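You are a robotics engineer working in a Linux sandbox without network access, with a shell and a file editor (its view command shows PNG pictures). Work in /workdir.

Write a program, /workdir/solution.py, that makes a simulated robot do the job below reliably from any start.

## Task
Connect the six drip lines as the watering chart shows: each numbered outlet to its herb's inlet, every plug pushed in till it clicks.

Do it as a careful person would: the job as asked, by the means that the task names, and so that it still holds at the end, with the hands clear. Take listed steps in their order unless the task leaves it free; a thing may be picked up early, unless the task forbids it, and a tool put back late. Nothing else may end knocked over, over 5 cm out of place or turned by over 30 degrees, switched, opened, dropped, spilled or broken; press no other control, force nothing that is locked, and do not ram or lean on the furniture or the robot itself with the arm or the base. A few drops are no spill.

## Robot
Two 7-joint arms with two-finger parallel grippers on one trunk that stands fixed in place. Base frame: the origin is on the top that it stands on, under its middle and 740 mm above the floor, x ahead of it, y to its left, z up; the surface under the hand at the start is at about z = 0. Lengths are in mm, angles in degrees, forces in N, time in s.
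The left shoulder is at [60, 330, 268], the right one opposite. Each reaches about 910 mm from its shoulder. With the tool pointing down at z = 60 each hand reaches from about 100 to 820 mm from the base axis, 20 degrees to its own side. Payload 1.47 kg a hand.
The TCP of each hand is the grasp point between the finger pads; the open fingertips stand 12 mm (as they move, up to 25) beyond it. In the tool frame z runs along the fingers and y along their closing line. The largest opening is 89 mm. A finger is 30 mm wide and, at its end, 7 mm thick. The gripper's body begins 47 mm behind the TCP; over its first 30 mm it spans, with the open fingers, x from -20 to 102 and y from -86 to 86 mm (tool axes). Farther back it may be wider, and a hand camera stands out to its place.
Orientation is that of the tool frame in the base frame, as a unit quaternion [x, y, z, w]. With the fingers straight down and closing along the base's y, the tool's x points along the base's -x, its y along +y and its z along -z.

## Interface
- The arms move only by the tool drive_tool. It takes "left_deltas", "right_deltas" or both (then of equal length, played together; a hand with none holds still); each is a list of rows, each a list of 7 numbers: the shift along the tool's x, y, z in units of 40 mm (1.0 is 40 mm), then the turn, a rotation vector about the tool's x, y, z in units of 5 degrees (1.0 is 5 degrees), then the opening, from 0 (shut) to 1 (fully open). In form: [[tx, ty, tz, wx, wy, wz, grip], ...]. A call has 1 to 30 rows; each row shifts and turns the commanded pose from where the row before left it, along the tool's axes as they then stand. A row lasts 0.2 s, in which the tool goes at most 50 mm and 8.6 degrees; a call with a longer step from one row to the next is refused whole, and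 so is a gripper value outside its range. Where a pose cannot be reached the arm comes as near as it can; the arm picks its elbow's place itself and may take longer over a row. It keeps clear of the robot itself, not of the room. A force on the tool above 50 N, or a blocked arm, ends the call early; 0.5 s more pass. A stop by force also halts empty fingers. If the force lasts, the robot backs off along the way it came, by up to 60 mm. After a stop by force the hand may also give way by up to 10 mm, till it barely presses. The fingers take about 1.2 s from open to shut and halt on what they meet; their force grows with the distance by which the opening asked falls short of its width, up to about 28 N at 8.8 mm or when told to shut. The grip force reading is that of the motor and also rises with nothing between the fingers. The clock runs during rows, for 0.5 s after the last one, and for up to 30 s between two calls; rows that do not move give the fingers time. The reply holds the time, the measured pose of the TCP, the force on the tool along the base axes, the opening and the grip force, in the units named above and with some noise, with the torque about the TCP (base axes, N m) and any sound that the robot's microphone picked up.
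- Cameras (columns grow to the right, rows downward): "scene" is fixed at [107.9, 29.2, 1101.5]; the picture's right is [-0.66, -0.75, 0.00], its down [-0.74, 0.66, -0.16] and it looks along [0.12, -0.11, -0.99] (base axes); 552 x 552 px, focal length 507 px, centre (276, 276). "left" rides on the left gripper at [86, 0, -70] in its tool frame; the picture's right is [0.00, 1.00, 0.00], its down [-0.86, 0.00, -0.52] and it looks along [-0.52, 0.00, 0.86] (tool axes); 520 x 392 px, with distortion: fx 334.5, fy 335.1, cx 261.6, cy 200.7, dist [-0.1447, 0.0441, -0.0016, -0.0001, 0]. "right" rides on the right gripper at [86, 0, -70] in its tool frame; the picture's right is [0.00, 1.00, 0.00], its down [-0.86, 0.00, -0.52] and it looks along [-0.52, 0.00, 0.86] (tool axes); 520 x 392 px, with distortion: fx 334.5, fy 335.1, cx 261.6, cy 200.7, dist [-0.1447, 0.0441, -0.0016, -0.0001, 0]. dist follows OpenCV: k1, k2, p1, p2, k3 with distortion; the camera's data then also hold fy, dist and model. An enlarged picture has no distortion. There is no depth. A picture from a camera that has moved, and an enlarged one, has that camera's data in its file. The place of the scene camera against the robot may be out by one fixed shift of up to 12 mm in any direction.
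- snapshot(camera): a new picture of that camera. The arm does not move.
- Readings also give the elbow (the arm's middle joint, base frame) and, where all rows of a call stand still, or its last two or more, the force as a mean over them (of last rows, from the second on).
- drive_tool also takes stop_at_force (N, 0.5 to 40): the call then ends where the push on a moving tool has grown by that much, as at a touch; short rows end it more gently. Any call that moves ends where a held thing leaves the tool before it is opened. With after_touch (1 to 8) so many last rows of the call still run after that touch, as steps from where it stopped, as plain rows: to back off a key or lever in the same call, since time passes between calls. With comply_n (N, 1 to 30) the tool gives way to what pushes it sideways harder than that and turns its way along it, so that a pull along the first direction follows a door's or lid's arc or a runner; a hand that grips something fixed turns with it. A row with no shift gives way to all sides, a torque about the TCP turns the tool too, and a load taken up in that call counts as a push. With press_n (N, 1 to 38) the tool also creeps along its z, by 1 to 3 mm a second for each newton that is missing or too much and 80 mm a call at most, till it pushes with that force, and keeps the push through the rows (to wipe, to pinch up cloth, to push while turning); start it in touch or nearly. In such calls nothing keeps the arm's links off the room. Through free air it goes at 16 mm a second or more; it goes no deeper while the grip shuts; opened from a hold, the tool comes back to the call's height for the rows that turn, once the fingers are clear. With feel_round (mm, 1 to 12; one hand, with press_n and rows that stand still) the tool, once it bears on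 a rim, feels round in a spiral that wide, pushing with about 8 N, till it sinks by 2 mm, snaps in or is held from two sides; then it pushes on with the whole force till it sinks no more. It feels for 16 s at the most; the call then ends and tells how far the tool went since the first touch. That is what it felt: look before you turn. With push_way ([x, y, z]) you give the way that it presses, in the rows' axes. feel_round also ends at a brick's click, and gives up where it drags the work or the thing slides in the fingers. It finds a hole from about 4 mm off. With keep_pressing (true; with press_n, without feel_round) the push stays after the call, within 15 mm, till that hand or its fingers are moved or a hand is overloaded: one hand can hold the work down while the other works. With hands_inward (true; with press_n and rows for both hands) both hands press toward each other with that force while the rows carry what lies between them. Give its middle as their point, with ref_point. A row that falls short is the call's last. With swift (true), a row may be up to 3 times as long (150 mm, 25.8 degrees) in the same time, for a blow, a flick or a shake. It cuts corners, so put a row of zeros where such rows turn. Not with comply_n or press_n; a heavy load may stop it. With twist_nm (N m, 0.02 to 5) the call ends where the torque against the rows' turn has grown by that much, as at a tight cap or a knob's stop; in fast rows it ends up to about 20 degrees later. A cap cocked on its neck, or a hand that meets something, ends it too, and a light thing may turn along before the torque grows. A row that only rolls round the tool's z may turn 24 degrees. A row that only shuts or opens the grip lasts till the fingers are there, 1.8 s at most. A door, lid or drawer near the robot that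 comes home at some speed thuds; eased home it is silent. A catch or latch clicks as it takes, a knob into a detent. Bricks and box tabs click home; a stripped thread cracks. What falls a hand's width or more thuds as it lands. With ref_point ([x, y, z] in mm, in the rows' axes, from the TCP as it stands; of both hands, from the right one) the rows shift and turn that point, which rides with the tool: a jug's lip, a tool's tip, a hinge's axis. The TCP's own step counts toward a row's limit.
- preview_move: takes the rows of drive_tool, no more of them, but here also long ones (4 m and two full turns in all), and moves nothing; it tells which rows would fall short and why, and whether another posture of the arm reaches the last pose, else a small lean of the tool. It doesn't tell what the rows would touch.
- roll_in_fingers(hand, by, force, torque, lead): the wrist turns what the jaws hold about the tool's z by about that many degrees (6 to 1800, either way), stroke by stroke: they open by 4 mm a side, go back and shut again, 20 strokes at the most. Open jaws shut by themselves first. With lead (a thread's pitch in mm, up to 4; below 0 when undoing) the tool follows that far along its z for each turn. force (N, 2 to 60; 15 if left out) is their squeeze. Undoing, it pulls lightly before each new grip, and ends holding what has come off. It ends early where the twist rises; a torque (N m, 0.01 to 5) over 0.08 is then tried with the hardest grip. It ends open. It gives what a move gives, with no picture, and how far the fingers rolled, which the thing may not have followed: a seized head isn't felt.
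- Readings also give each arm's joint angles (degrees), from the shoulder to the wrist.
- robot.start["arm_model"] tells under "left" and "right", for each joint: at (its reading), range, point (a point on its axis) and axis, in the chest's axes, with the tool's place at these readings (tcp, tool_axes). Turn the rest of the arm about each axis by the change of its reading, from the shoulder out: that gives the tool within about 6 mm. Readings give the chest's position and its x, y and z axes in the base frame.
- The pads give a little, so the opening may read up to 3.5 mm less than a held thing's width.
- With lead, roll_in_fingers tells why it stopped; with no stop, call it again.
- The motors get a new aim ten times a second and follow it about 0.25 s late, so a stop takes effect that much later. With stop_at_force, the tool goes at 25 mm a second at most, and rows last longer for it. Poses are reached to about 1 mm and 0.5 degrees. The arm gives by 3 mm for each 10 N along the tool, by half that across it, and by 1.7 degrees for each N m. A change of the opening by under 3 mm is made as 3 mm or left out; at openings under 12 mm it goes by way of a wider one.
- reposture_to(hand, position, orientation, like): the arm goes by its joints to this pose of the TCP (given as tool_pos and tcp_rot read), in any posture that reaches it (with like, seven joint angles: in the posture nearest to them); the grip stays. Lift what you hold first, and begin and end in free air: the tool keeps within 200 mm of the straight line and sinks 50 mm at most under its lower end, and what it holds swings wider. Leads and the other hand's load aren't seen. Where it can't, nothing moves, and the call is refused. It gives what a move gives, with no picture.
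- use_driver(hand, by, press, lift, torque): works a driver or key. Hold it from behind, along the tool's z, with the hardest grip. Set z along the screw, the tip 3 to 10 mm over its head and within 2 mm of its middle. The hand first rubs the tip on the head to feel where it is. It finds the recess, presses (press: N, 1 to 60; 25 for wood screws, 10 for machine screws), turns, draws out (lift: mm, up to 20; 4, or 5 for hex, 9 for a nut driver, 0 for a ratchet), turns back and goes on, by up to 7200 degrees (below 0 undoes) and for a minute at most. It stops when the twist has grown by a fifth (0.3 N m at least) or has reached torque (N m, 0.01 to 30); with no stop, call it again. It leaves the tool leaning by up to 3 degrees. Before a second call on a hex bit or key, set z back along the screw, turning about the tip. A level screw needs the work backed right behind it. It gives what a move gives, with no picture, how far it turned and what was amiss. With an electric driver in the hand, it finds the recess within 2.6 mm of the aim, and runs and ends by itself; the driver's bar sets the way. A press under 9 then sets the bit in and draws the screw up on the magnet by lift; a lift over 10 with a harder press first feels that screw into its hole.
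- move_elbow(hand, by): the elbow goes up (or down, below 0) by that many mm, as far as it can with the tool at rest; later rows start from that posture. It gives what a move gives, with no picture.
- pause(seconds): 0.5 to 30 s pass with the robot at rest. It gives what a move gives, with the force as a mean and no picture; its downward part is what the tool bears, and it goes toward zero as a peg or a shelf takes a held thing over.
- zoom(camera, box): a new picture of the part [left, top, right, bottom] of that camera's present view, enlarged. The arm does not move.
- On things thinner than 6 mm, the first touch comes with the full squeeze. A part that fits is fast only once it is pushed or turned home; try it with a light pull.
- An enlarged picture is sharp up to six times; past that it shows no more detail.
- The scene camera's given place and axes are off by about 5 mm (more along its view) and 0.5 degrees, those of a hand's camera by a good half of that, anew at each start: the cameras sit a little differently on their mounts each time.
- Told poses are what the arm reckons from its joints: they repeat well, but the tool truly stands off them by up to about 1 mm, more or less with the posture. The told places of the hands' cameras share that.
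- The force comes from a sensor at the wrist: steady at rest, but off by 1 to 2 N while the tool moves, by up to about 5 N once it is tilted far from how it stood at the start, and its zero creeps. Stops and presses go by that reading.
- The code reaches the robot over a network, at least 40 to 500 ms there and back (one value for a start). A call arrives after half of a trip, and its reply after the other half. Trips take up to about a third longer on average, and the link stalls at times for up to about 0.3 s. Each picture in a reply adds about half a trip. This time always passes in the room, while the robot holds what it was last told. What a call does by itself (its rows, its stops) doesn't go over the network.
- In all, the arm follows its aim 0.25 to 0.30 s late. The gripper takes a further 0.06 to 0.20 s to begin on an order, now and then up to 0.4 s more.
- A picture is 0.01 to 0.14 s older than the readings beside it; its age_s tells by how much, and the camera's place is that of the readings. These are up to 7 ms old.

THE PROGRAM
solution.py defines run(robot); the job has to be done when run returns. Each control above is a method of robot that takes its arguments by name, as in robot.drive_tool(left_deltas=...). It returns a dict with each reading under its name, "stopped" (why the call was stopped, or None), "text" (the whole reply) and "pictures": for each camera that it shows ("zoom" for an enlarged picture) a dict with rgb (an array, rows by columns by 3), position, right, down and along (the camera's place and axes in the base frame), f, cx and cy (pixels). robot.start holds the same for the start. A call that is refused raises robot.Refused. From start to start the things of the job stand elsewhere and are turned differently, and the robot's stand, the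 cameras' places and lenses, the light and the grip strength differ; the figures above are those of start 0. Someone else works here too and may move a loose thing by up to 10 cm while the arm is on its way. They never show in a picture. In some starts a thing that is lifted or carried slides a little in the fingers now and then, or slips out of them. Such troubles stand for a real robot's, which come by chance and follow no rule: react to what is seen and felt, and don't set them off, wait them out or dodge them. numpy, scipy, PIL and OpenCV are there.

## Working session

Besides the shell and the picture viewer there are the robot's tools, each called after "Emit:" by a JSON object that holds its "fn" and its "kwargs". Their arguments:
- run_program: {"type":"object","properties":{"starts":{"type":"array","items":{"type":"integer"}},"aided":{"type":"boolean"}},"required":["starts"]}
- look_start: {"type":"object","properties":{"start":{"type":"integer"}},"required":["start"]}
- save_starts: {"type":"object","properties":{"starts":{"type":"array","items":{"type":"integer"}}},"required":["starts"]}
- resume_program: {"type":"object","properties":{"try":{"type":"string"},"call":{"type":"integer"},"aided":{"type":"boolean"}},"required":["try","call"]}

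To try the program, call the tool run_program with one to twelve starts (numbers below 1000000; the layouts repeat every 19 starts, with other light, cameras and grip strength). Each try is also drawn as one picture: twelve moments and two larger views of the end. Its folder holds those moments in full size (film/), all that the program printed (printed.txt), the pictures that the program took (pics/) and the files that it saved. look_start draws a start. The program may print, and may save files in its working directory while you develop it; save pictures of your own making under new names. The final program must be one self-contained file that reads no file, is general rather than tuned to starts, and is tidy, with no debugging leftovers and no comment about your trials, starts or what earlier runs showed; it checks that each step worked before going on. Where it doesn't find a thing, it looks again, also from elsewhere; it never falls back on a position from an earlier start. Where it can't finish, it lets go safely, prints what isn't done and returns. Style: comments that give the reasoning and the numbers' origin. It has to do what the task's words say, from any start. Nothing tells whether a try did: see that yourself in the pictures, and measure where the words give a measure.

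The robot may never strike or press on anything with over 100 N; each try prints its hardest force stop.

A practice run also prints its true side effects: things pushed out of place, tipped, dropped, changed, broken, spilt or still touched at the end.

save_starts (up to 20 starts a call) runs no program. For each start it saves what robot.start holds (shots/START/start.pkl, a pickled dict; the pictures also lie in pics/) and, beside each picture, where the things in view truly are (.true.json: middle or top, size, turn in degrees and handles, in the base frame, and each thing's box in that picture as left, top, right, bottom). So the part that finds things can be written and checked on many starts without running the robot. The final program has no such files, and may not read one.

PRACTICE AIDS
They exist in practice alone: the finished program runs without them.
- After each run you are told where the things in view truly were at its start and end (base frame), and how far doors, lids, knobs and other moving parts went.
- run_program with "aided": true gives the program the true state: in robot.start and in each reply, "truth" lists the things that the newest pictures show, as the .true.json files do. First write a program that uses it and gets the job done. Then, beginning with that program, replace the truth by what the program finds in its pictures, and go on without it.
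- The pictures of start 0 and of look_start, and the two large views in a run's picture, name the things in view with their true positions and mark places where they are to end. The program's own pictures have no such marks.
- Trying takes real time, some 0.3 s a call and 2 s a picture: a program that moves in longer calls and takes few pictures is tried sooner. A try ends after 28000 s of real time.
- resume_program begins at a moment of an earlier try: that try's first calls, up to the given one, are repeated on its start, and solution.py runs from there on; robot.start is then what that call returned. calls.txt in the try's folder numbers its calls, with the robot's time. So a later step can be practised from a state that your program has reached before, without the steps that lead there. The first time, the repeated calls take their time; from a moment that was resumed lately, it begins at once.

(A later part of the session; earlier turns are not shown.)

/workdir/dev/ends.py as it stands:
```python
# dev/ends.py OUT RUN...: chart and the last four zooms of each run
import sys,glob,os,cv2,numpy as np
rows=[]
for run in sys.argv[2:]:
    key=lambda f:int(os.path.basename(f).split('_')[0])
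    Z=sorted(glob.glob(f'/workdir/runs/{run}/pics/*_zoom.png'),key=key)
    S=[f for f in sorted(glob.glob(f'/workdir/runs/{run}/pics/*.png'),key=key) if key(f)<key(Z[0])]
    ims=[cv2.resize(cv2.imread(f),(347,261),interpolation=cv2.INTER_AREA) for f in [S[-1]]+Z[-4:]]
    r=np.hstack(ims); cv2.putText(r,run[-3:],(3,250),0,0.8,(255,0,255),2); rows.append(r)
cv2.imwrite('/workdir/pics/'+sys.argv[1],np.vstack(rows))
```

View /workdir/pics/a.png

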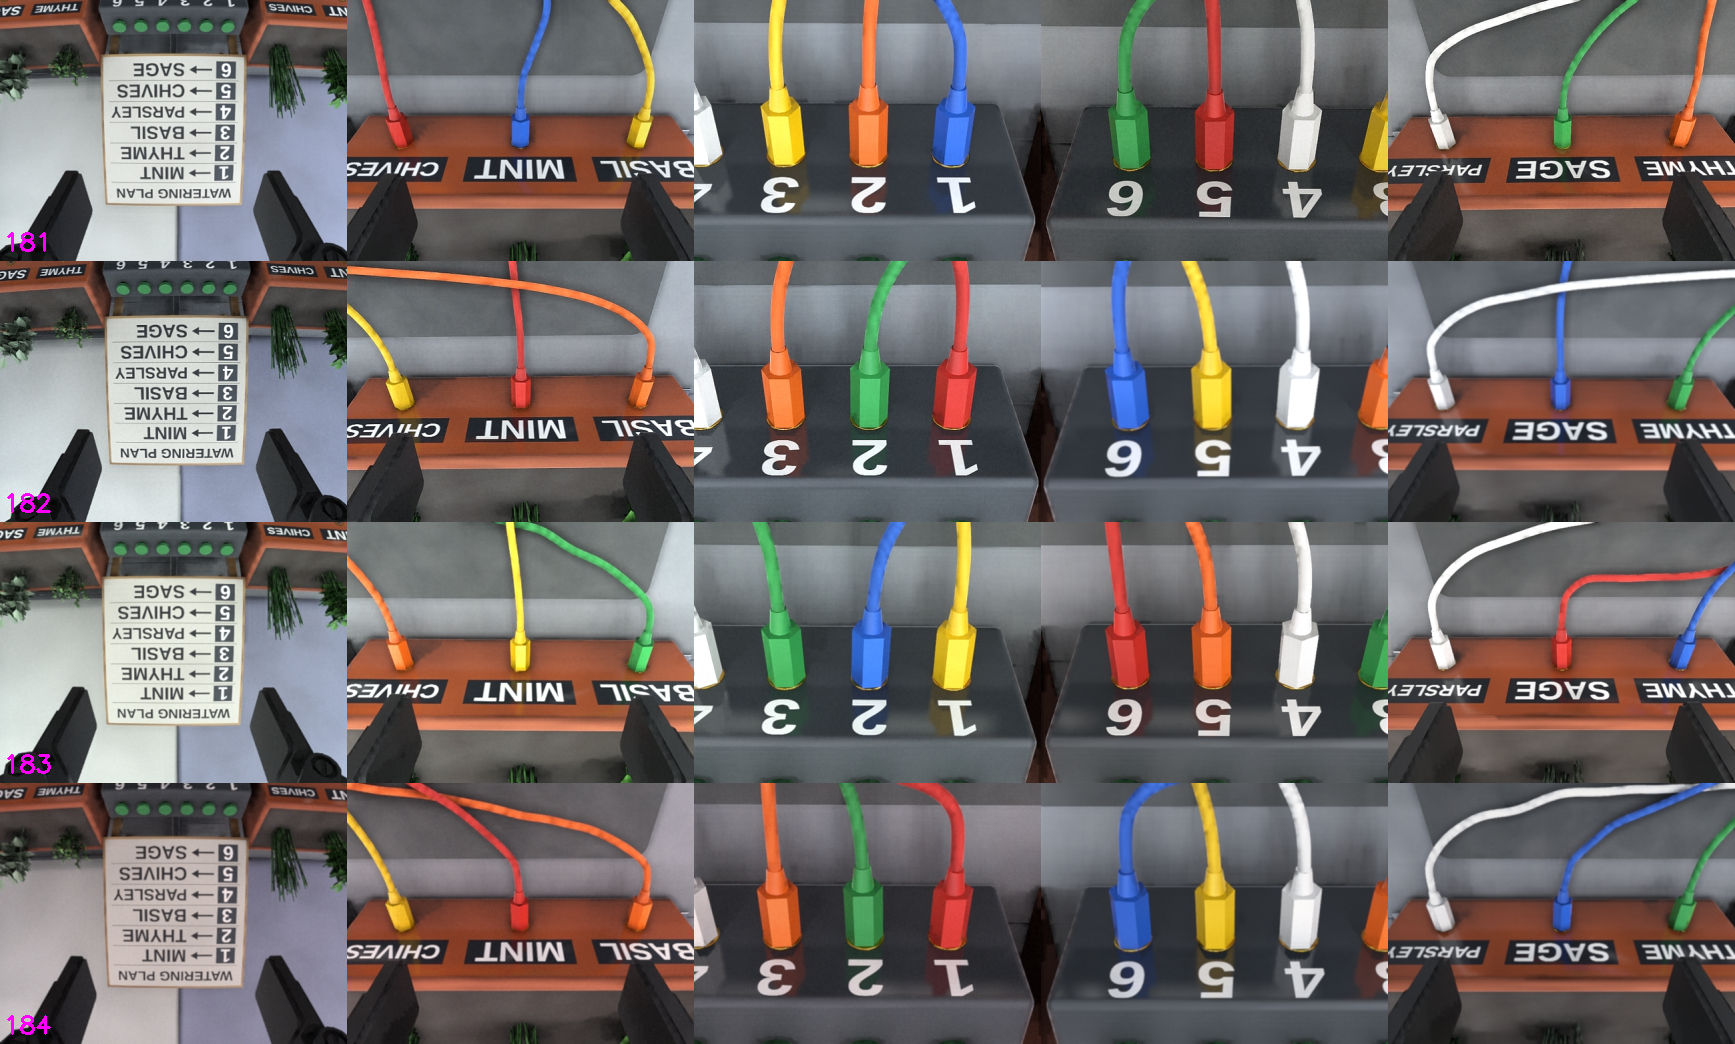

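View /workdir/pics/b.png

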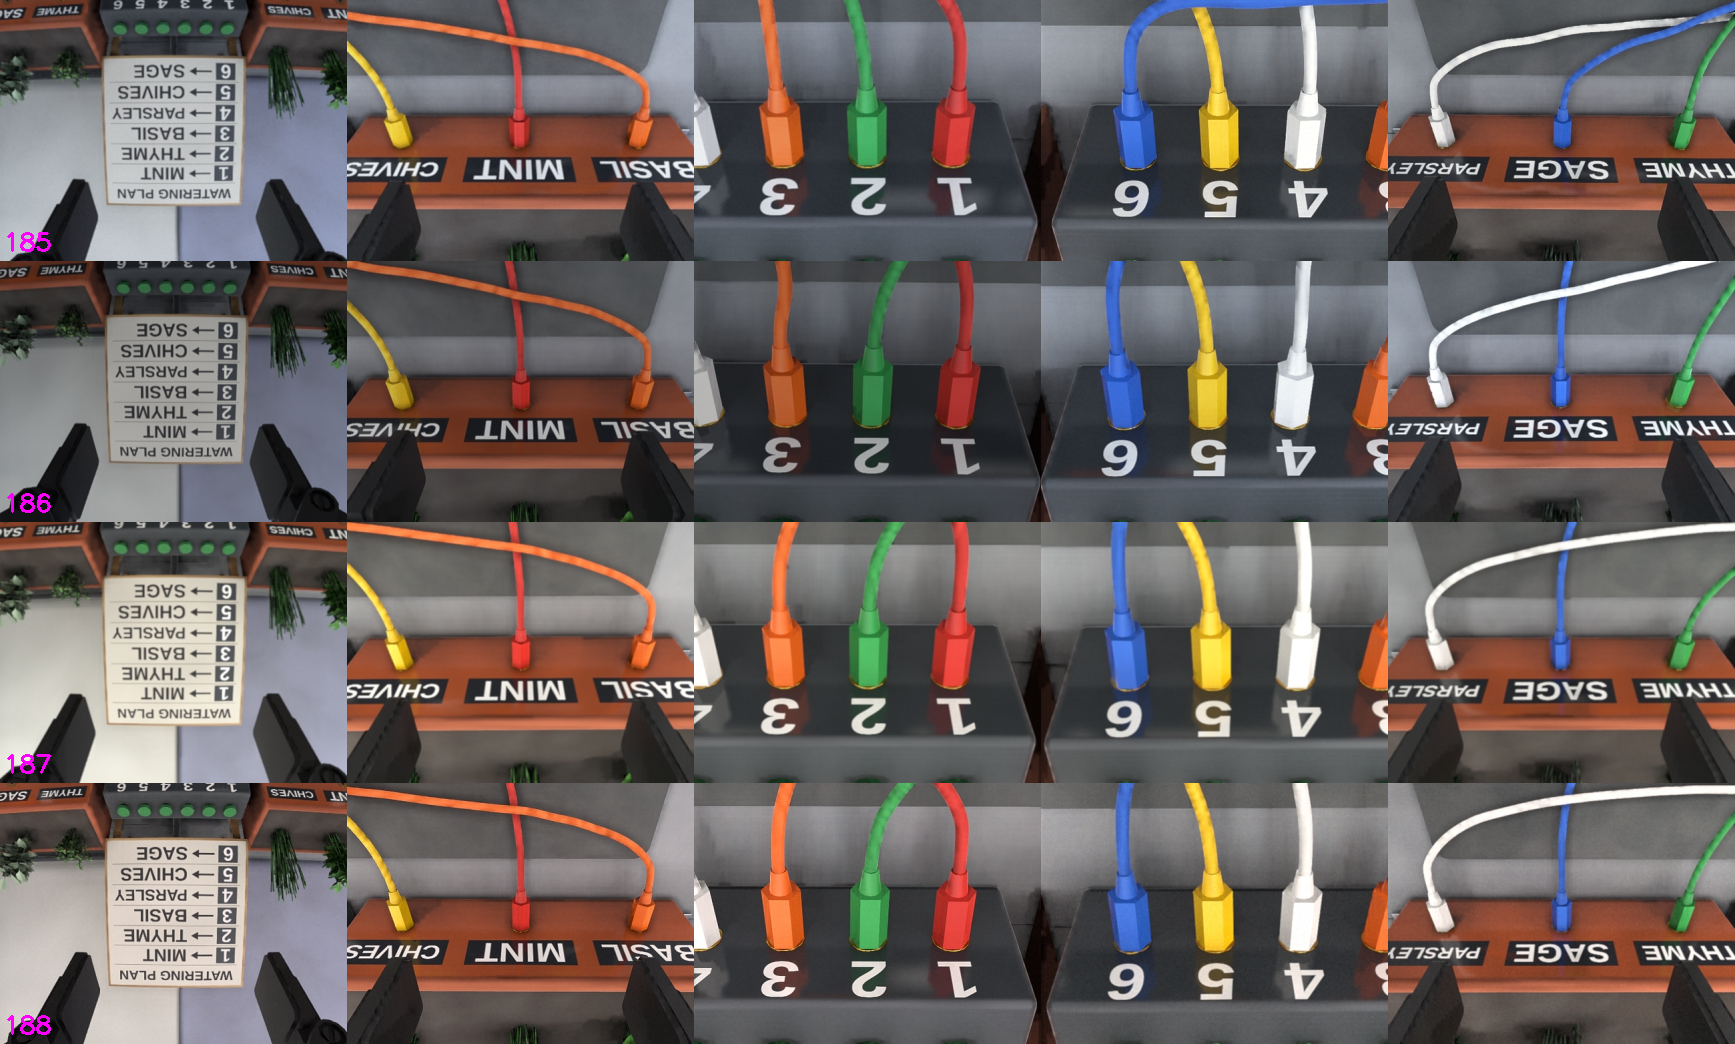

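View /workdir/pics/c.png

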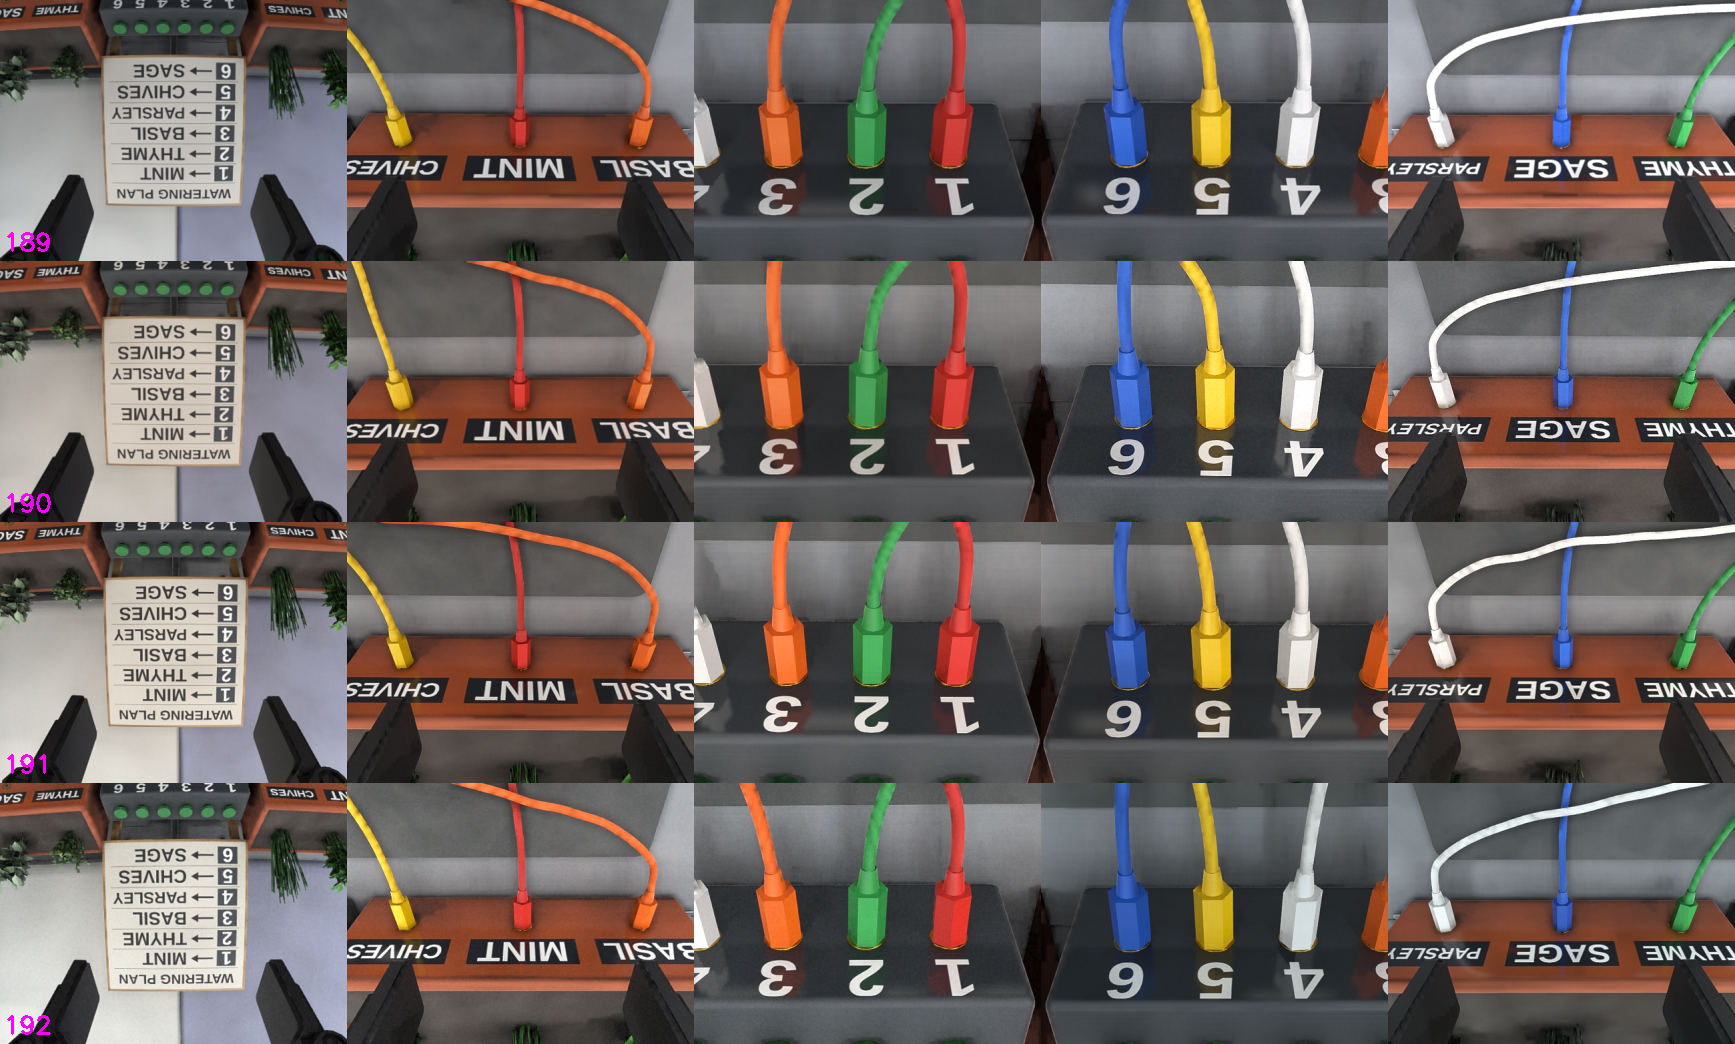

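```bash
cd /workdir && md5sum solution.py solution_056.py runs/056_start181/solution.py
```

```text
7cff803ff7e196fbdea5a856fe54def2  solution.py
7cff803ff7e196fbdea5a856fe54def2  solution_056.py
7cff803ff7e196fbdea5a856fe54def2  runs/056_start181/solution.py
```

Emit:
{"fn": "run_program", "kwargs": {"starts": [193,194,195,196,197,198,199,200,201,202,203,204]}}

```text
start 193: the program ran to its end; ended at 1133 s after 526 calls; force stops 0; side effects: none; picture: runs/057_start193/film.png
truly, at the start (base frame, mm): red drip line middle [205.0, -195.0, 5.0]; red plug middle [205.0, 112.0, 9.0], turned -103.0 degrees; red plug middle [205.0, -502.0, 9.0], turned -2.0 degrees; blue drip line middle [239.0, -109.0, 5.0]; blue plug middle [245.0, 198.0, 9.0], turned -142.0 degrees; blue plug middle [207.0, -412.0, 14.0], turned 34.0 degrees; yellow drip line middle [253.0, -208.0, 5.0]; yellow plug middle [265.0, 99.0, 9.0], turned -43.0 degrees; yellow plug middle [240.0, -515.0, 9.0], turned -98.0 degrees; green drip line middle [308.0, -129.0, 5.0]; green plug middle [321.0, 178.0, 9.0], turned -69.0 degrees; green plug middle [295.0, -436.0, 9.0], turned -76.0 degrees; orange drip line middle [333.0, -202.0, 5.0]; orange plug middle [343.0, 104.0, 9.0], turned -40.0 degrees; orange plug middle [340.0, -509.0, 9.0], turned -112.0 degrees; white drip line middle [363.0, -123.0, 5.0]
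truly, at the end (base frame, mm): red drip line middle [280.0, 6.0, 21.0]; red plug middle [428.0, 130.0, 42.0], turned 90.0 degrees; red plug middle [428.0, -70.0, 42.0], turned 69.0 degrees; blue drip line middle [293.0, -306.0, 19.0]; blue plug middle [428.0, -250.0, 42.0], turned 108.0 degrees; blue plug middle [428.0, -450.0, 42.0], turned 90.0 degrees; yellow drip line middle [292.0, -136.0, 19.0]; yellow plug middle [428.0, 30.0, 42.0], turned -89.0 degrees; yellow plug middle [428.0, -214.0, 42.0], turned -163.0 degrees; green drip line middle [323.0, -164.0, 21.0]; green plug middle [428.0, -106.0, 42.0], turned 17.0 degrees; green plug middle [428.0, -350.0, 42.0], turned -90.0 degrees; orange drip line middle [331.0, 13.0, 31.0]; orange plug middle [428.0, 230.0, 42.0], turned 90.0 degrees; orange plug middle [428.0, -142.0, 42.0], turned 119.0 degrees; white drip line middle [340.0, -323.0, 28.0]
All six lines are connected as the chart shows.

start 194: the program ran to its end; ended at 1040 s after 621 calls; force stops 0; side effects: none; picture: runs/057_start194/film.png
truly, at the start (base frame, mm): red drip line middle [216.0, -59.0, 5.0]; red plug middle [205.0, 247.0, 9.0], turned -96.0 degrees; red plug middle [227.0, -366.0, 9.0], turned -44.0 degrees; blue drip line middle [231.0, 23.0, 5.0]; blue plug middle [223.0, 330.0, 9.0], turned -132.0 degrees; blue plug middle [239.0, -284.0, 9.0], turned -96.0 degrees; yellow drip line middle [268.0, -1.0, 5.0]; yellow plug middle [265.0, 306.0, 9.0], turned -40.0 degrees; yellow plug middle [271.0, -309.0, 9.0], turned -113.0 degrees; green drip line middle [304.0, 25.0, 5.0]; green plug middle [304.0, 332.0, 9.0], turned -70.0 degrees; green plug middle [304.0, -282.0, 9.0], turned -65.0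 degrees; orange drip line middle [328.0, -39.0, 5.0]; orange plug middle [325.0, 268.0, 9.0], turned -40.0 degrees; orange plug middle [331.0, -346.0, 9.0], turned -113.0 degrees; white drip line middle [367.0, -1.0, 5.0]
truly, at the end (base frame, mm): red drip line middle [283.0, 39.0, 19.0]; red plug middle [428.0, 180.0, 42.0], turned 90.0 degrees; red plug middle [428.0, -64.0, 42.0], turned 83.0 degrees; blue drip line middle [280.0, 158.0, 20.0]; blue plug middle [428.0, 280.0, 42.0], turned -23.0 degrees; blue plug middle [428.0, 80.0, 42.0], turned 65.0 degrees; yellow drip line middle [304.0, -141.0, 17.0]; yellow plug middle [428.0, -100.0, 42.0], turned 100.0 degrees; yellow plug middle [427.0, -300.0, 42.0], turned 92.0 degrees; green drip line middle [318.0, -14.0, 20.0]; green plug middle [428.0, 44.0, 42.0], turned -58.0 degrees; green plug middle [428.0, -200.0, 42.0], turned -90.0 degrees; orange drip line middle [330.0, 158.0, 32.0]; orange plug middle [428.0, 380.0, 42.0], turned 90.0 degrees; orange plug middle [428.0, 8.0, 42.0], turned 108.0 degrees; white drip line middle [339.0, -168.0, 22.0]
Trying again: the fingers find no room at the white plug.
All six lines are connected as the chart shows.

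start 195: the program ran to its end; ended at 1061 s after 575 calls; force stops 0; side effects: none; picture: runs/057_start195/film.png
truly, at the start (base frame, mm): red drip line middle [217.0, -195.0, 5.0]; red plug middle [217.0, 112.0, 9.0], turned -110.0 degrees; red plug middle [217.0, -502.0, 9.0], turned -45.0 degrees; blue drip line middle [240.0, -123.0, 5.0]; blue plug middle [238.0, 184.0, 9.0], turned -125.0 degrees; blue plug middle [243.0, -430.0, 9.0], turned -108.0 degrees; yellow drip line middle [256.0, -190.0, 5.0]; yellow plug middle [260.0, 117.0, 9.0], turned -38.0 degrees; yellow plug middle [252.0, -497.0, 9.0], turned -112.0 degrees; green drip line middle [298.0, -182.0, 5.0]; green plug middle [301.0, 125.0, 9.0], turned -81.0 degrees; green plug middle [294.0, -489.0, 9.0], turned -74.0 degrees; orange drip line middle [338.0, -194.0, 5.0]; orange plug middle [341.0, 113.0, 9.0], turned 63.0 degrees; orange plug middle [343.0, -501.0, 9.0], turned 94.0 degrees; white drip line middle [363.0, -126.0, 5.0]
truly, at the end (base frame, mm): red drip line middle [284.0, -320.0, 18.0]; red plug middle [428.0, -250.0, 42.0], turned 114.0 degrees; red plug middle [428.0, -450.0, 42.0], turned 91.0 degrees; blue drip line middle [286.0, -207.0, 20.0]; blue plug middle [428.0, -106.0, 42.0], turned 92.0 degrees; blue plug middle [428.0, -350.0, 42.0], turned 90.0 degrees; yellow drip line middle [281.0, 0.0, 18.0]; yellow plug middle [428.0, 130.0, 42.0], turned -90.0 degrees; yellow plug middle [428.0, -70.0, 42.0], turned 95.0 degrees; green drip line middle [310.0, -123.0, 17.0]; green plug middle [428.0, 30.0, 42.0], turned -90.0 degrees; green plug middle [428.0, -215.0, 42.0], turned 116.0 degrees; orange drip line middle [325.0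, 8.0, 30.0]; orange plug middle [428.0, 230.0, 42.0], turned 91.0 degrees; orange plug middle [427.0, -142.0, 42.0], turned 69.0 degrees; white drip line middle [336.0, -326.0, 26.0]
All six lines are connected as the chart shows.

start 196: the program ran to its end; ended at 1333 s after 695 calls; force stops 0; side effects: none; picture: runs/057_start196/film.png
truly, at the start (base frame, mm): red drip line middle [205.0, 5.0, 5.0]; red plug middle [205.0, 312.0, 9.0], turned -113.0 degrees; blue drip line middle [228.0, 92.0, 5.0]; blue plug middle [236.0, 399.0, 9.0], turned -141.0 degrees; blue plug middle [220.0, -215.0, 9.0], turned -97.0 degrees; yellow drip line middle [266.0, -12.0, 5.0]; yellow plug middle [279.0, 295.0, 9.0], turned -43.0 degrees; green drip line middle [301.0, 66.0, 5.0]; green plug middle [306.0, 373.0, 9.0], turned -77.0 degrees; green plug middle [296.0, -241.0, 9.0], turned -79.0 degrees; orange drip line middle [330.0, -5.0, 5.0]; orange plug middle [321.0, 302.0, 9.0], turned -39.0 degrees; orange plug middle [340.0, -312.0, 9.0], turned -108.0 degrees; white drip line middle [359.0, 62.0, 5.0]; white plug middle [357.0, 369.0, 9.0], turned -76.0 degrees; white plug middle [360.0, -245.0, 9.0], turned -77.0 degrees
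truly, at the end (base frame, mm): red drip line middle [280.0, 202.0, 20.0]; red plug middle [428.0, 330.0, 42.0], turned 89.0 degrees; red plug middle [428.0, 130.0, 42.0], turned 30.0 degrees; blue drip line middle [297.0, -104.0, 19.0]; blue plug middle [428.0, -50.0, 42.0], turned 136.0 degrees; blue plug middle [428.0, -250.0, 42.0], turned 89.0 degrees; yellow drip line middle [324.0, 34.0, 22.0]; yellow plug middle [428.0, 230.0, 42.0], turned -88.0 degrees; yellow plug middle [428.0, -14.0, 42.0], turned -117.0 degrees; green drip line middle [317.0, 33.0, 21.0]; green plug middle [428.0, 94.0, 42.0], turned -58.0 degrees; green plug middle [428.0, -150.0, 42.0], turned -90.0 degrees; orange drip line middle [330.0, 205.0, 33.0]; orange plug middle [428.0, 430.0, 43.0], turned 88.0 degrees; orange plug middle [428.0, 58.0, 42.0], turned -6.0 degrees; white drip line middle [350.0, -119.0, 26.0]
All six lines are connected as the chart shows.

start 197: the program ran to its end; ended at 1136 s after 651 calls; force stops 0; side effects: none; picture: runs/057_start197/film.png
truly, at the start (base frame, mm): red drip line middle [205.0, 20.0, 5.0]; red plug middle [206.0, -287.0, 9.0], turned -46.0 degrees; blue drip line middle [219.0, 92.0, 5.0]; blue plug middle [222.0, -215.0, 9.0], turned -97.0 degrees; yellow drip line middle [260.0, 4.0, 5.0]; yellow plug middle [260.0, -303.0, 9.0], turned -110.0 degrees; green drip line middle [278.0, 87.0, 5.0]; green plug middle [285.0, -220.0, 9.0], turned -77.0 degrees; orange drip line middle [336.0, -6.0, 8.0]; orange plug middle [329.0, 299.0, 10.0], turned 5.0 degrees; orange plug middle [350.0, -312.0, 9.0], turned -168.0 degrees; white drip line middle [339.0, 53.0, 5.0]; white plug middle [346.0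, 360.0, 10.0], turned -87.0 degrees; white plug middle [326.0, -253.0, 10.0], turned -86.0 degrees
truly, at the end (base frame, mm): red drip line middle [276.0, 219.0, 20.0]; red plug middle [428.0, 330.0, 42.0], turned 88.0 degrees; red plug middle [428.0, 130.0, 42.0], turned 69.0 degrees; blue drip line middle [281.0, -126.0, 18.0]; blue plug middle [428.0, -50.0, 42.0], turned 104.0 degrees; blue plug middle [428.0, -250.0, 42.0], turned 90.0 degrees; yellow drip line middle [290.0, 69.0, 20.0]; yellow plug middle [428.0, 230.0, 42.0], turned -90.0 degrees; yellow plug middle [428.0, -14.0, 42.0], turned -115.0 degrees; green drip line middle [311.0, 37.0, 20.0]; green plug middle [428.0, 94.0, 42.0], turned -86.0 degrees; green plug middle [428.0, -150.0, 42.0], turned -91.0 degrees; orange drip line middle [319.0, 207.0, 26.0]; orange plug middle [428.0, 430.0, 42.0], turned -89.0 degrees; orange plug middle [428.0, 58.0, 41.0], turned -89.0 degrees; white drip line middle [334.0, -117.0, 27.0]
Trying again: the green plug has slipped out of the fingers.
All six lines are connected as the chart shows.

start 198: the program ran to its end; ended at 1369 s after 800 calls; force stops 0; side effects: none; picture: runs/057_start198/film.png
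truly, at the start (base frame, mm): red drip line middle [213.0, -107.0, 5.0]; red plug middle [219.0, -414.0, 9.0], turned -44.0 degrees; blue drip line middle [243.0, -25.0, 5.0]; blue plug middle [246.0, -333.0, 9.0], turned -100.0 degrees; yellow drip line middle [276.0, -93.0, 5.0]; yellow plug middle [278.0, 215.0, 9.0], turned -44.0 degrees; yellow plug middle [273.0, -400.0, 9.0], turned -112.0 degrees; green drip line middle [318.0, -14.0, 5.0]; green plug middle [319.0, 293.0, 9.0], turned -77.0 degrees; green plug middle [317.0, -321.0, 9.0], turned -78.0 degrees; orange drip line middle [332.0, -85.0, 5.0]; orange plug middle [334.0, 222.0, 9.0], turned -41.0 degrees; orange plug middle [330.0, -392.0, 9.0], turned -110.0 degrees; white drip line middle [370.0, -25.0, 5.0]; white plug middle [370.0, 282.0, 9.0], turned -70.0 degrees; white plug middle [370.0, -332.0, 9.0], turned -65.0 degrees
truly, at the end (base frame, mm): red drip line middle [310.0, 61.0, 29.0]; red plug middle [428.0, 229.0, 42.0], turned 91.0 degrees; red plug middle [428.0, 30.0, 43.0], turned 75.0 degrees; blue drip line middle [330.0, -160.0, 35.0]; blue plug middle [428.0, -150.0, 42.0], turned 92.0 degrees; blue plug middle [428.0, -349.0, 42.0], turned 88.0 degrees; yellow drip line middle [306.0, -52.0, 20.0]; yellow plug middle [428.0, 130.0, 42.0], turned -89.0 degrees; yellow plug middle [428.0, -114.0, 42.0], turned -127.0 degrees; green drip line middle [322.0, -100.0, 34.0]; green plug middle [428.0, -6.0, 42.0], turned 84.0 degrees; green plug middle [428.0, -250.0, 42.0], turned -89.0 degrees; orange drip line middle [337.0, 99.0, 26.0]; orange plug middle [428.0, 329.0, 42.0], turned 92.0 degrees; orange plug middle [428.0, -42.0, 42.0], turned 136.0 degrees; white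 drip line middle [344.0, -223.0, 23.0]
Trying again: the fingers find no room at the white plug.
Trying again: the fingers find no room at the orange plug.
All six lines are connected as the chart shows.

start 199: the program ran to its end; ended at 991 s after 566 calls; force stops 0; side effects: none; picture: runs/057_start199/film.png
truly, at the start (base frame, mm): red drip line middle [212.0, -153.0, 5.0]; red plug middle [198.0, 154.0, 9.0], turned -108.0 degrees; red plug middle [215.0, -460.0, 9.0], turned -51.0 degrees; blue drip line middle [225.0, -76.0, 5.0]; blue plug middle [218.0, 231.0, 9.0], turned -132.0 degrees; blue plug middle [231.0, -383.0, 9.0], turned -94.0 degrees; yellow drip line middle [281.0, -139.0, 5.0]; yellow plug middle [285.0, 168.0, 9.0], turned -48.0 degrees; yellow plug middle [278.0, -446.0, 9.0], turned 165.0 degrees; green drip line middle [293.0, -66.0, 5.0]; green plug middle [295.0, 241.0, 9.0], turned -39.0 degrees; green plug middle [289.0, -373.0, 9.0], turned -18.0 degrees; orange drip line middle [321.0, -143.0, 5.0]; orange plug middle [323.0, 164.0, 9.0], turned -40.0 degrees; orange plug middle [319.0, -450.0, 9.0], turned -110.0 degrees; white drip line middle [368.0, -73.0, 5.0]
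truly, at the end (base frame, mm): red drip line middle [282.0, 57.0, 21.0]; red plug middle [428.0, 180.0, 42.0], turned 89.0 degrees; red plug middle [428.0, -20.0, 42.0], turned 56.0 degrees; blue drip line middle [286.0, -267.0, 20.0]; blue plug middle [428.0, -200.0, 42.0], turned 124.0 degrees; blue plug middle [428.0, -400.0, 42.0], turned 90.0 degrees; yellow drip line middle [312.0, -107.0, 21.0]; yellow plug middle [428.0, 80.0, 42.0], turned -89.0 degrees; yellow plug middle [428.0, -164.0, 42.0], turned -132.0 degrees; green drip line middle [320.0, -107.0, 20.0]; green plug middle [428.0, -56.0, 42.0], turned 86.0 degrees; green plug middle [428.0, -300.0, 42.0], turned -90.0 degrees; orange drip line middle [329.0, 58.0, 34.0]; orange plug middle [428.0, 280.0, 42.0], turned 90.0 degrees; orange plug middle [428.0, -92.0, 42.0], turned -6.0 degrees; white drip line middle [342.0, -273.0, 29.0]
All six lines are connected as the chart shows.

start 200: the program ran to its end; ended at 1450 s after 758 calls; force stops 0; side effects: none; picture: runs/057_start200/film.png
truly, at the start (base frame, mm): red drip line middle [208.0, -142.0, 5.0]; red plug middle [213.0, 165.0, 9.0], turned -99.0 degrees; red plug middle [203.0, -449.0, 9.0], turned -47.0 degrees; blue drip line middle [231.0, -68.0, 5.0]; blue plug middle [224.0, 239.0, 9.0], turned -132.0 degrees; blue plug middle [237.0, -375.0, 9.0], turned -96.0 degrees; yellow drip line middle [273.0, -160.0, 5.0]; yellow plug middle [271.0, 147.0, 9.0], turned -41.0 degrees; yellow plug middle [274.0, -467.0, 9.0], turned -109.0 degrees; green drip line middle [292.0, -84.0, 5.0]; green plug middle [292.0, 224.0, 9.0], turned -76.0 degrees; green plug middle [292.0, -391.0, 9.0], turned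 -78.0 degrees; orange drip line middle [328.0, -87.0, 5.0]; orange plug middle [330.0, 220.0, 9.0], turned -41.0 degrees; orange plug middle [327.0, -394.0, 9.0], turned -114.0 degrees; white drip line middle [370.0, -75.0, 5.0]
truly, at the end (base frame, mm): red drip line middle [282.0, -54.0, 19.0]; red plug middle [428.0, 80.0, 42.0], turned 89.0 degrees; red plug middle [428.0, -164.0, 42.0], turned 65.0 degrees; blue drip line middle [289.0, 50.0, 20.0]; blue plug middle [428.0, 180.0, 42.0], turned 88.0 degrees; blue plug middle [428.0, -20.0, 43.0], turned 55.0 degrees; yellow drip line middle [306.0, 65.0, 21.0]; yellow plug middle [428.0, 280.0, 42.0], turned -89.0 degrees; yellow plug middle [428.0, -92.0, 42.0], turned 91.0 degrees; green drip line middle [284.0, -289.0, 21.0]; green plug middle [428.0, -200.0, 42.0], turned -80.0 degrees; green plug middle [427.0, -400.0, 42.0], turned -90.0 degrees; orange drip line middle [315.0, -154.0, 21.0]; orange plug middle [428.0, -56.0, 42.0], turned -59.0 degrees; orange plug middle [428.0, -301.0, 42.0], turned -87.0 degrees; white drip line middle [329.0, -285.0, 27.0]
Trying again: the fingers find no room at the yellow plug.
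Trying again: the fingers find no room at the white plug.
Trying again: the right arm was held up.
All six lines are connected as the chart shows.

start 201: the program ran to its end; ended at 1271 s after 618 calls; force stops 1, the hardest at 50 N; side effects: none; picture: runs/057_start201/film.png
truly, at the start (base frame, mm): red drip line middle [205.0, 5.0, 5.0]; red plug middle [205.0, -302.0, 9.0], turned -46.0 degrees; blue drip line middle [227.0, 83.0, 5.0]; blue plug middle [223.0, 390.0, 9.0], turned -139.0 degrees; blue plug middle [232.0, -224.0, 9.0], turned -95.0 degrees; yellow drip line middle [273.0, -1.0, 5.0]; yellow plug middle [284.0, -308.0, 9.0], turned -108.0 degrees; green drip line middle [308.0, 87.0, 5.0]; green plug middle [313.0, 395.0, 9.0], turned -77.0 degrees; green plug middle [303.0, -220.0, 9.0], turned -79.0 degrees; orange drip line middle [347.0, -2.0, 5.0]; orange plug middle [343.0, 305.0, 9.0], turned -40.0 degrees; orange plug middle [350.0, -309.0, 9.0], turned -109.0 degrees; white drip line middle [364.0, 82.0, 5.0]; white plug middle [363.0, 389.0, 9.0], turned -76.0 degrees; white plug middle [366.0, -225.0, 9.0], turned -77.0 degrees
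truly, at the end (base frame, mm): red drip line middle [278.0, 211.0, 21.0]; red plug middle [428.0, 330.0, 42.0], turned 88.0 degrees; red plug middle [428.0, 130.0, 42.0], turned 69.0 degrees; blue drip line middle [289.0, -110.0, 18.0]; blue plug middle [428.0, -50.0, 42.0], turned 108.0 degrees; blue plug middle [428.0, -250.0, 42.0], turned 90.0 degrees; yellow drip line middle [291.0, 69.0, 21.0]; yellow plug middle [428.0, 230.0, 42.0], turned -90.0 degrees; yellow plug middle [428.0, -14.0, 42.0], turned -128.0 degrees; green drip line middle [327.0, 47.0, 21.0]; green plug middle [428.0, 94.0, 42.0], turned 66.0 degrees; green plug middle [428.0, -150.0, 42.0], turned -91.0 degrees; orange drip line middle [318.0, 211.0, 29.0]; orange plug middle [428.0, 430.0, 42.0], turned 90.0 degrees; orange plug middle [428.0, 58.0, 42.0], turned 91.0 degrees; white drip line middle [339.0, -125.0, 30.0]
All six lines are connected as the chart shows.

start 202: the program ran to its end; ended at 986 s after 554 calls; force stops 0; side effects: none; picture: runs/057_start202/film.png
truly, at the start (base frame, mm): red drip line middle [217.0, -108.0, 5.0]; red plug middle [197.0, 198.0, 9.0], turned -105.0 degrees; red plug middle [232.0, -415.0, 9.0], turned -32.0 degrees; blue drip line middle [239.0, -3.0, 7.0]; blue plug middle [210.0, 300.0, 9.0], turned -123.0 degrees; blue plug middle [347.0, -280.0, 9.0], turned -50.0 degrees; yellow drip line middle [261.0, -69.0, 5.0]; yellow plug middle [251.0, 238.0, 9.0], turned -43.0 degrees; yellow plug middle [271.0, -376.0, 9.0], turned -103.0 degrees; green drip line middle [299.0, -23.0, 5.0]; green plug middle [295.0, 284.0, 9.0], turned -72.0 degrees; green plug middle [295.0, -330.0, 9.0], turned -74.0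 degrees; orange drip line middle [323.0, -102.0, 5.0]; orange plug middle [342.0, 205.0, 9.0], turned -50.0 degrees; orange plug middle [304.0, -408.0, 9.0], turned -93.0 degrees; white drip line middle [367.0, -25.0, 5.0]
truly, at the end (base frame, mm): red drip line middle [288.0, -214.0, 19.0]; red plug middle [428.0, -150.0, 42.0], turned 91.0 degrees; red plug middle [428.0, -350.0, 42.0], turned 90.0 degrees; blue drip line middle [309.0, -60.0, 30.0]; blue plug middle [428.0, -6.0, 42.0], turned 153.0 degrees; blue plug middle [428.0, -249.0, 42.0], turned -92.0 degrees; yellow drip line middle [307.0, 58.0, 24.0]; yellow plug middle [428.0, 229.0, 42.0], turned -88.0 degrees; yellow plug middle [428.0, 30.0, 42.0], turned -143.0 degrees; green drip line middle [325.0, 99.0, 20.0]; green plug middle [428.0, 330.0, 42.0], turned 88.0 degrees; green plug middle [428.0, -42.0, 42.0], turned 84.0 degrees; orange drip line middle [332.0, -61.0, 21.0]; orange plug middle [428.0, 130.0, 42.0], turned -91.0 degrees; orange plug middle [428.0, -114.0, 42.0], turned 92.0 degrees; white drip line middle [337.0, -227.0, 31.0]
All six lines are connected as the chart shows.

start 203: the program ran to its end; ended at 1204 s after 724 calls; force stops 0; side effects: none; picture: runs/057_start203/film.png
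truly, at the start (base frame, mm): red drip line middle [205.0, 5.0, 5.0]; red plug middle [205.0, 312.0, 9.0], turned -113.0 degrees; red plug middle [205.0, -302.0, 9.0], turned -46.0 degrees; blue drip line middle [257.0, 89.0, 5.0]; blue plug middle [266.0, 396.0, 9.0], turned -133.0 degrees; blue plug middle [248.0, -218.0, 9.0], turned -102.0 degrees; yellow drip line middle [278.0, -1.0, 5.0]; yellow plug middle [290.0, 305.0, 9.0], turned -50.0 degrees; yellow plug middle [283.0, -308.0, 9.0], turned -103.0 degrees; green drip line middle [318.0, 87.0, 5.0]; green plug middle [317.0, 394.0, 9.0], turned -59.0 degrees; green plug middle [319.0, -220.0, 9.0], turned -74.0 degrees; orange drip line middle [337.0, 9.0, 5.0]; orange plug middle [329.0, 316.0, 9.0], turned -40.0 degrees; orange plug middle [345.0, -298.0, 9.0], turned -111.0 degrees; white drip line middle [357.0, 83.0, 5.0]
truly, at the end (base frame, mm): red drip line middle [316.0, 151.0, 26.0]; red plug middle [428.0, 330.0, 42.0], turned 91.0 degrees; red plug middle [428.0, 130.0, 42.0], turned 72.0 degrees; blue drip line middle [330.0, -60.0, 33.0]; blue plug middle [428.0, -50.0, 42.0], turned 100.0 degrees; blue plug middle [427.0, -249.0, 42.0], turned 88.0 degrees; yellow drip line middle [307.0, 46.0, 21.0]; yellow plug middle [428.0, 230.0, 42.0], turned -90.0 degrees; yellow plug middle [428.0, -14.0, 42.0], turned -119.0 degrees; green drip line middle [326.0, 5.0, 32.0]; green plug middle [428.0, 94.0, 42.0], turned 85.0 degrees; green plug middle [428.0, -150.0, 42.0], turned 88.0 degrees; orange drip line middle [335.0, 200.0, 24.0]; orange plug middle [428.0, 430.0, 42.0], turned 91.0 degrees; orange plug middle [428.0, 58.0, 42.0], turned 145.0 degrees; white drip line middle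 [353.0, -119.0, 21.0]
Trying again: the fingers came down on a plug.
Trying again: the fingers find no room at the white plug.
All six lines are connected as the chart shows.

start 204: the program ran to its end; ended at 1104 s after 665 calls; force stops 0; side effects: none; picture: runs/057_start204/film.png
truly, at the start (base frame, mm): red drip line middle [212.0, -94.0, 5.0]; red plug middle [205.0, 214.0, 9.0], turned -104.0 degrees; red plug middle [219.0, -401.0, 9.0], turned -41.0 degrees; blue drip line middle [232.0, -11.0, 5.0]; blue plug middle [242.0, 296.0, 9.0], turned -134.0 degrees; blue plug middle [225.0, -318.0, 9.0], turned -99.0 degrees; yellow drip line middle [270.0, -108.0, 5.0]; yellow plug middle [263.0, 199.0, 9.0], turned -39.0 degrees; yellow plug middle [277.0, -415.0, 9.0], turned -114.0 degrees; green drip line middle [309.0, -18.0, 5.0]; green plug middle [301.0, 289.0, 9.0], turned -79.0 degrees; green plug middle [317.0, -325.0, 9.0], turned -72.0 degrees; orange drip line middle [333.0, -109.0, 5.0]; orange plug middle [328.0, 198.0, 9.0], turned -41.0 degrees; orange plug middle [337.0, -416.0, 9.0], turned -112.0 degrees; white drip line middle [362.0, -37.0, 5.0]
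truly, at the end (base frame, mm): red drip line middle [293.0, 83.0, 23.0]; red plug middle [428.0, 230.0, 42.0], turned 90.0 degrees; red plug middle [428.0, 30.0, 42.0], turned 66.0 degrees; blue drip line middle [341.0, -156.0, 32.0]; blue plug middle [428.0, -150.0, 42.0], turned 103.0 degrees; blue plug middle [428.0, -349.0, 42.0], turned 88.0 degrees; yellow drip line middle [309.0, -57.0, 19.0]; yellow plug middle [428.0, 130.0, 42.0], turned -89.0 degrees; yellow plug middle [428.0, -114.0, 42.0], turned -168.0 degrees; green drip line middle [310.0, -88.0, 29.0]; green plug middle [428.0, -6.0, 42.0], turned -22.0 degrees; green plug middle [428.0, -251.0, 42.0], turned -87.0 degrees; orange drip line middle [346.0, 91.0, 28.0]; orange plug middle [428.0, 329.0, 42.0], turned 92.0 degrees; orange plug middle [428.0, -42.0, 42.0], turned 91.0 degrees; white drip line middle [351.0, -215.0, 21.0]
All six lines are connected as the chart shows.
```

```bash
cd /workdir && python3 dev/ends.py a.png 057_start193 057_start194 057_start195 057_start196 && python3 dev/ends.py b.png 057_start197 057_start198 057_start199 057_start200 && python3 dev/ends.py c.png 057_start201 057_start202 057_start203 057_start204; md5sum solution.py runs/057_start204/solution.py; grep -n -i -E "start [0-9]|trial|earlier run|debug|TODO|DBG|truth|open\(|pickle|imwrite" solution.py; sed -n 1,28p solution.py
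```

```text
7cff803ff7e196fbdea5a856fe54def2  solution.py
7cff803ff7e196fbdea5a856fe54def2  runs/057_start204/solution.py
"""Connect six drip lines, each from a numbered outlet to the inlet that the watering chart names.

1. Survey. The hand cameras find the twelve brass sockets. The chart's digits and
   words are matched with the labels above the sockets, which pairs them.
2. Choose. Before each step the mat is looked over anew, since the lines drag each
   other about and someone may have moved one. The two plugs of a line are told by
   their colour; any line may serve any pair. A plug that the fingers cannot get at,
   or that is in the way, is first shifted or pulled to a free place.
3. Connect. A plug is taken by its body and held before its socket, where one picture
   shows both. It is pushed in till it clicks, let go, and seen to sit flush. If it
   does not, the fingers press it home from behind.
4. Check. All plugs are looked at again at the end, and whenever one is heard to pop out.

Lengths are in mm, angles in degrees and forces in N, in the base frame unless said otherwise.
"""
import contextlib
import itertools
from dataclasses import dataclass, replace

import cv2
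import numpy as np
from scipy import ndimage
from scipy.optimize import least_squares, linear_sum_assignment
from scipy.spatial.transform import Rotation

UP = np.array([0.0, 0.0, 1.0])

# The gripper (data sheet, and its outline as the hand camera sees it; tool axes).
```

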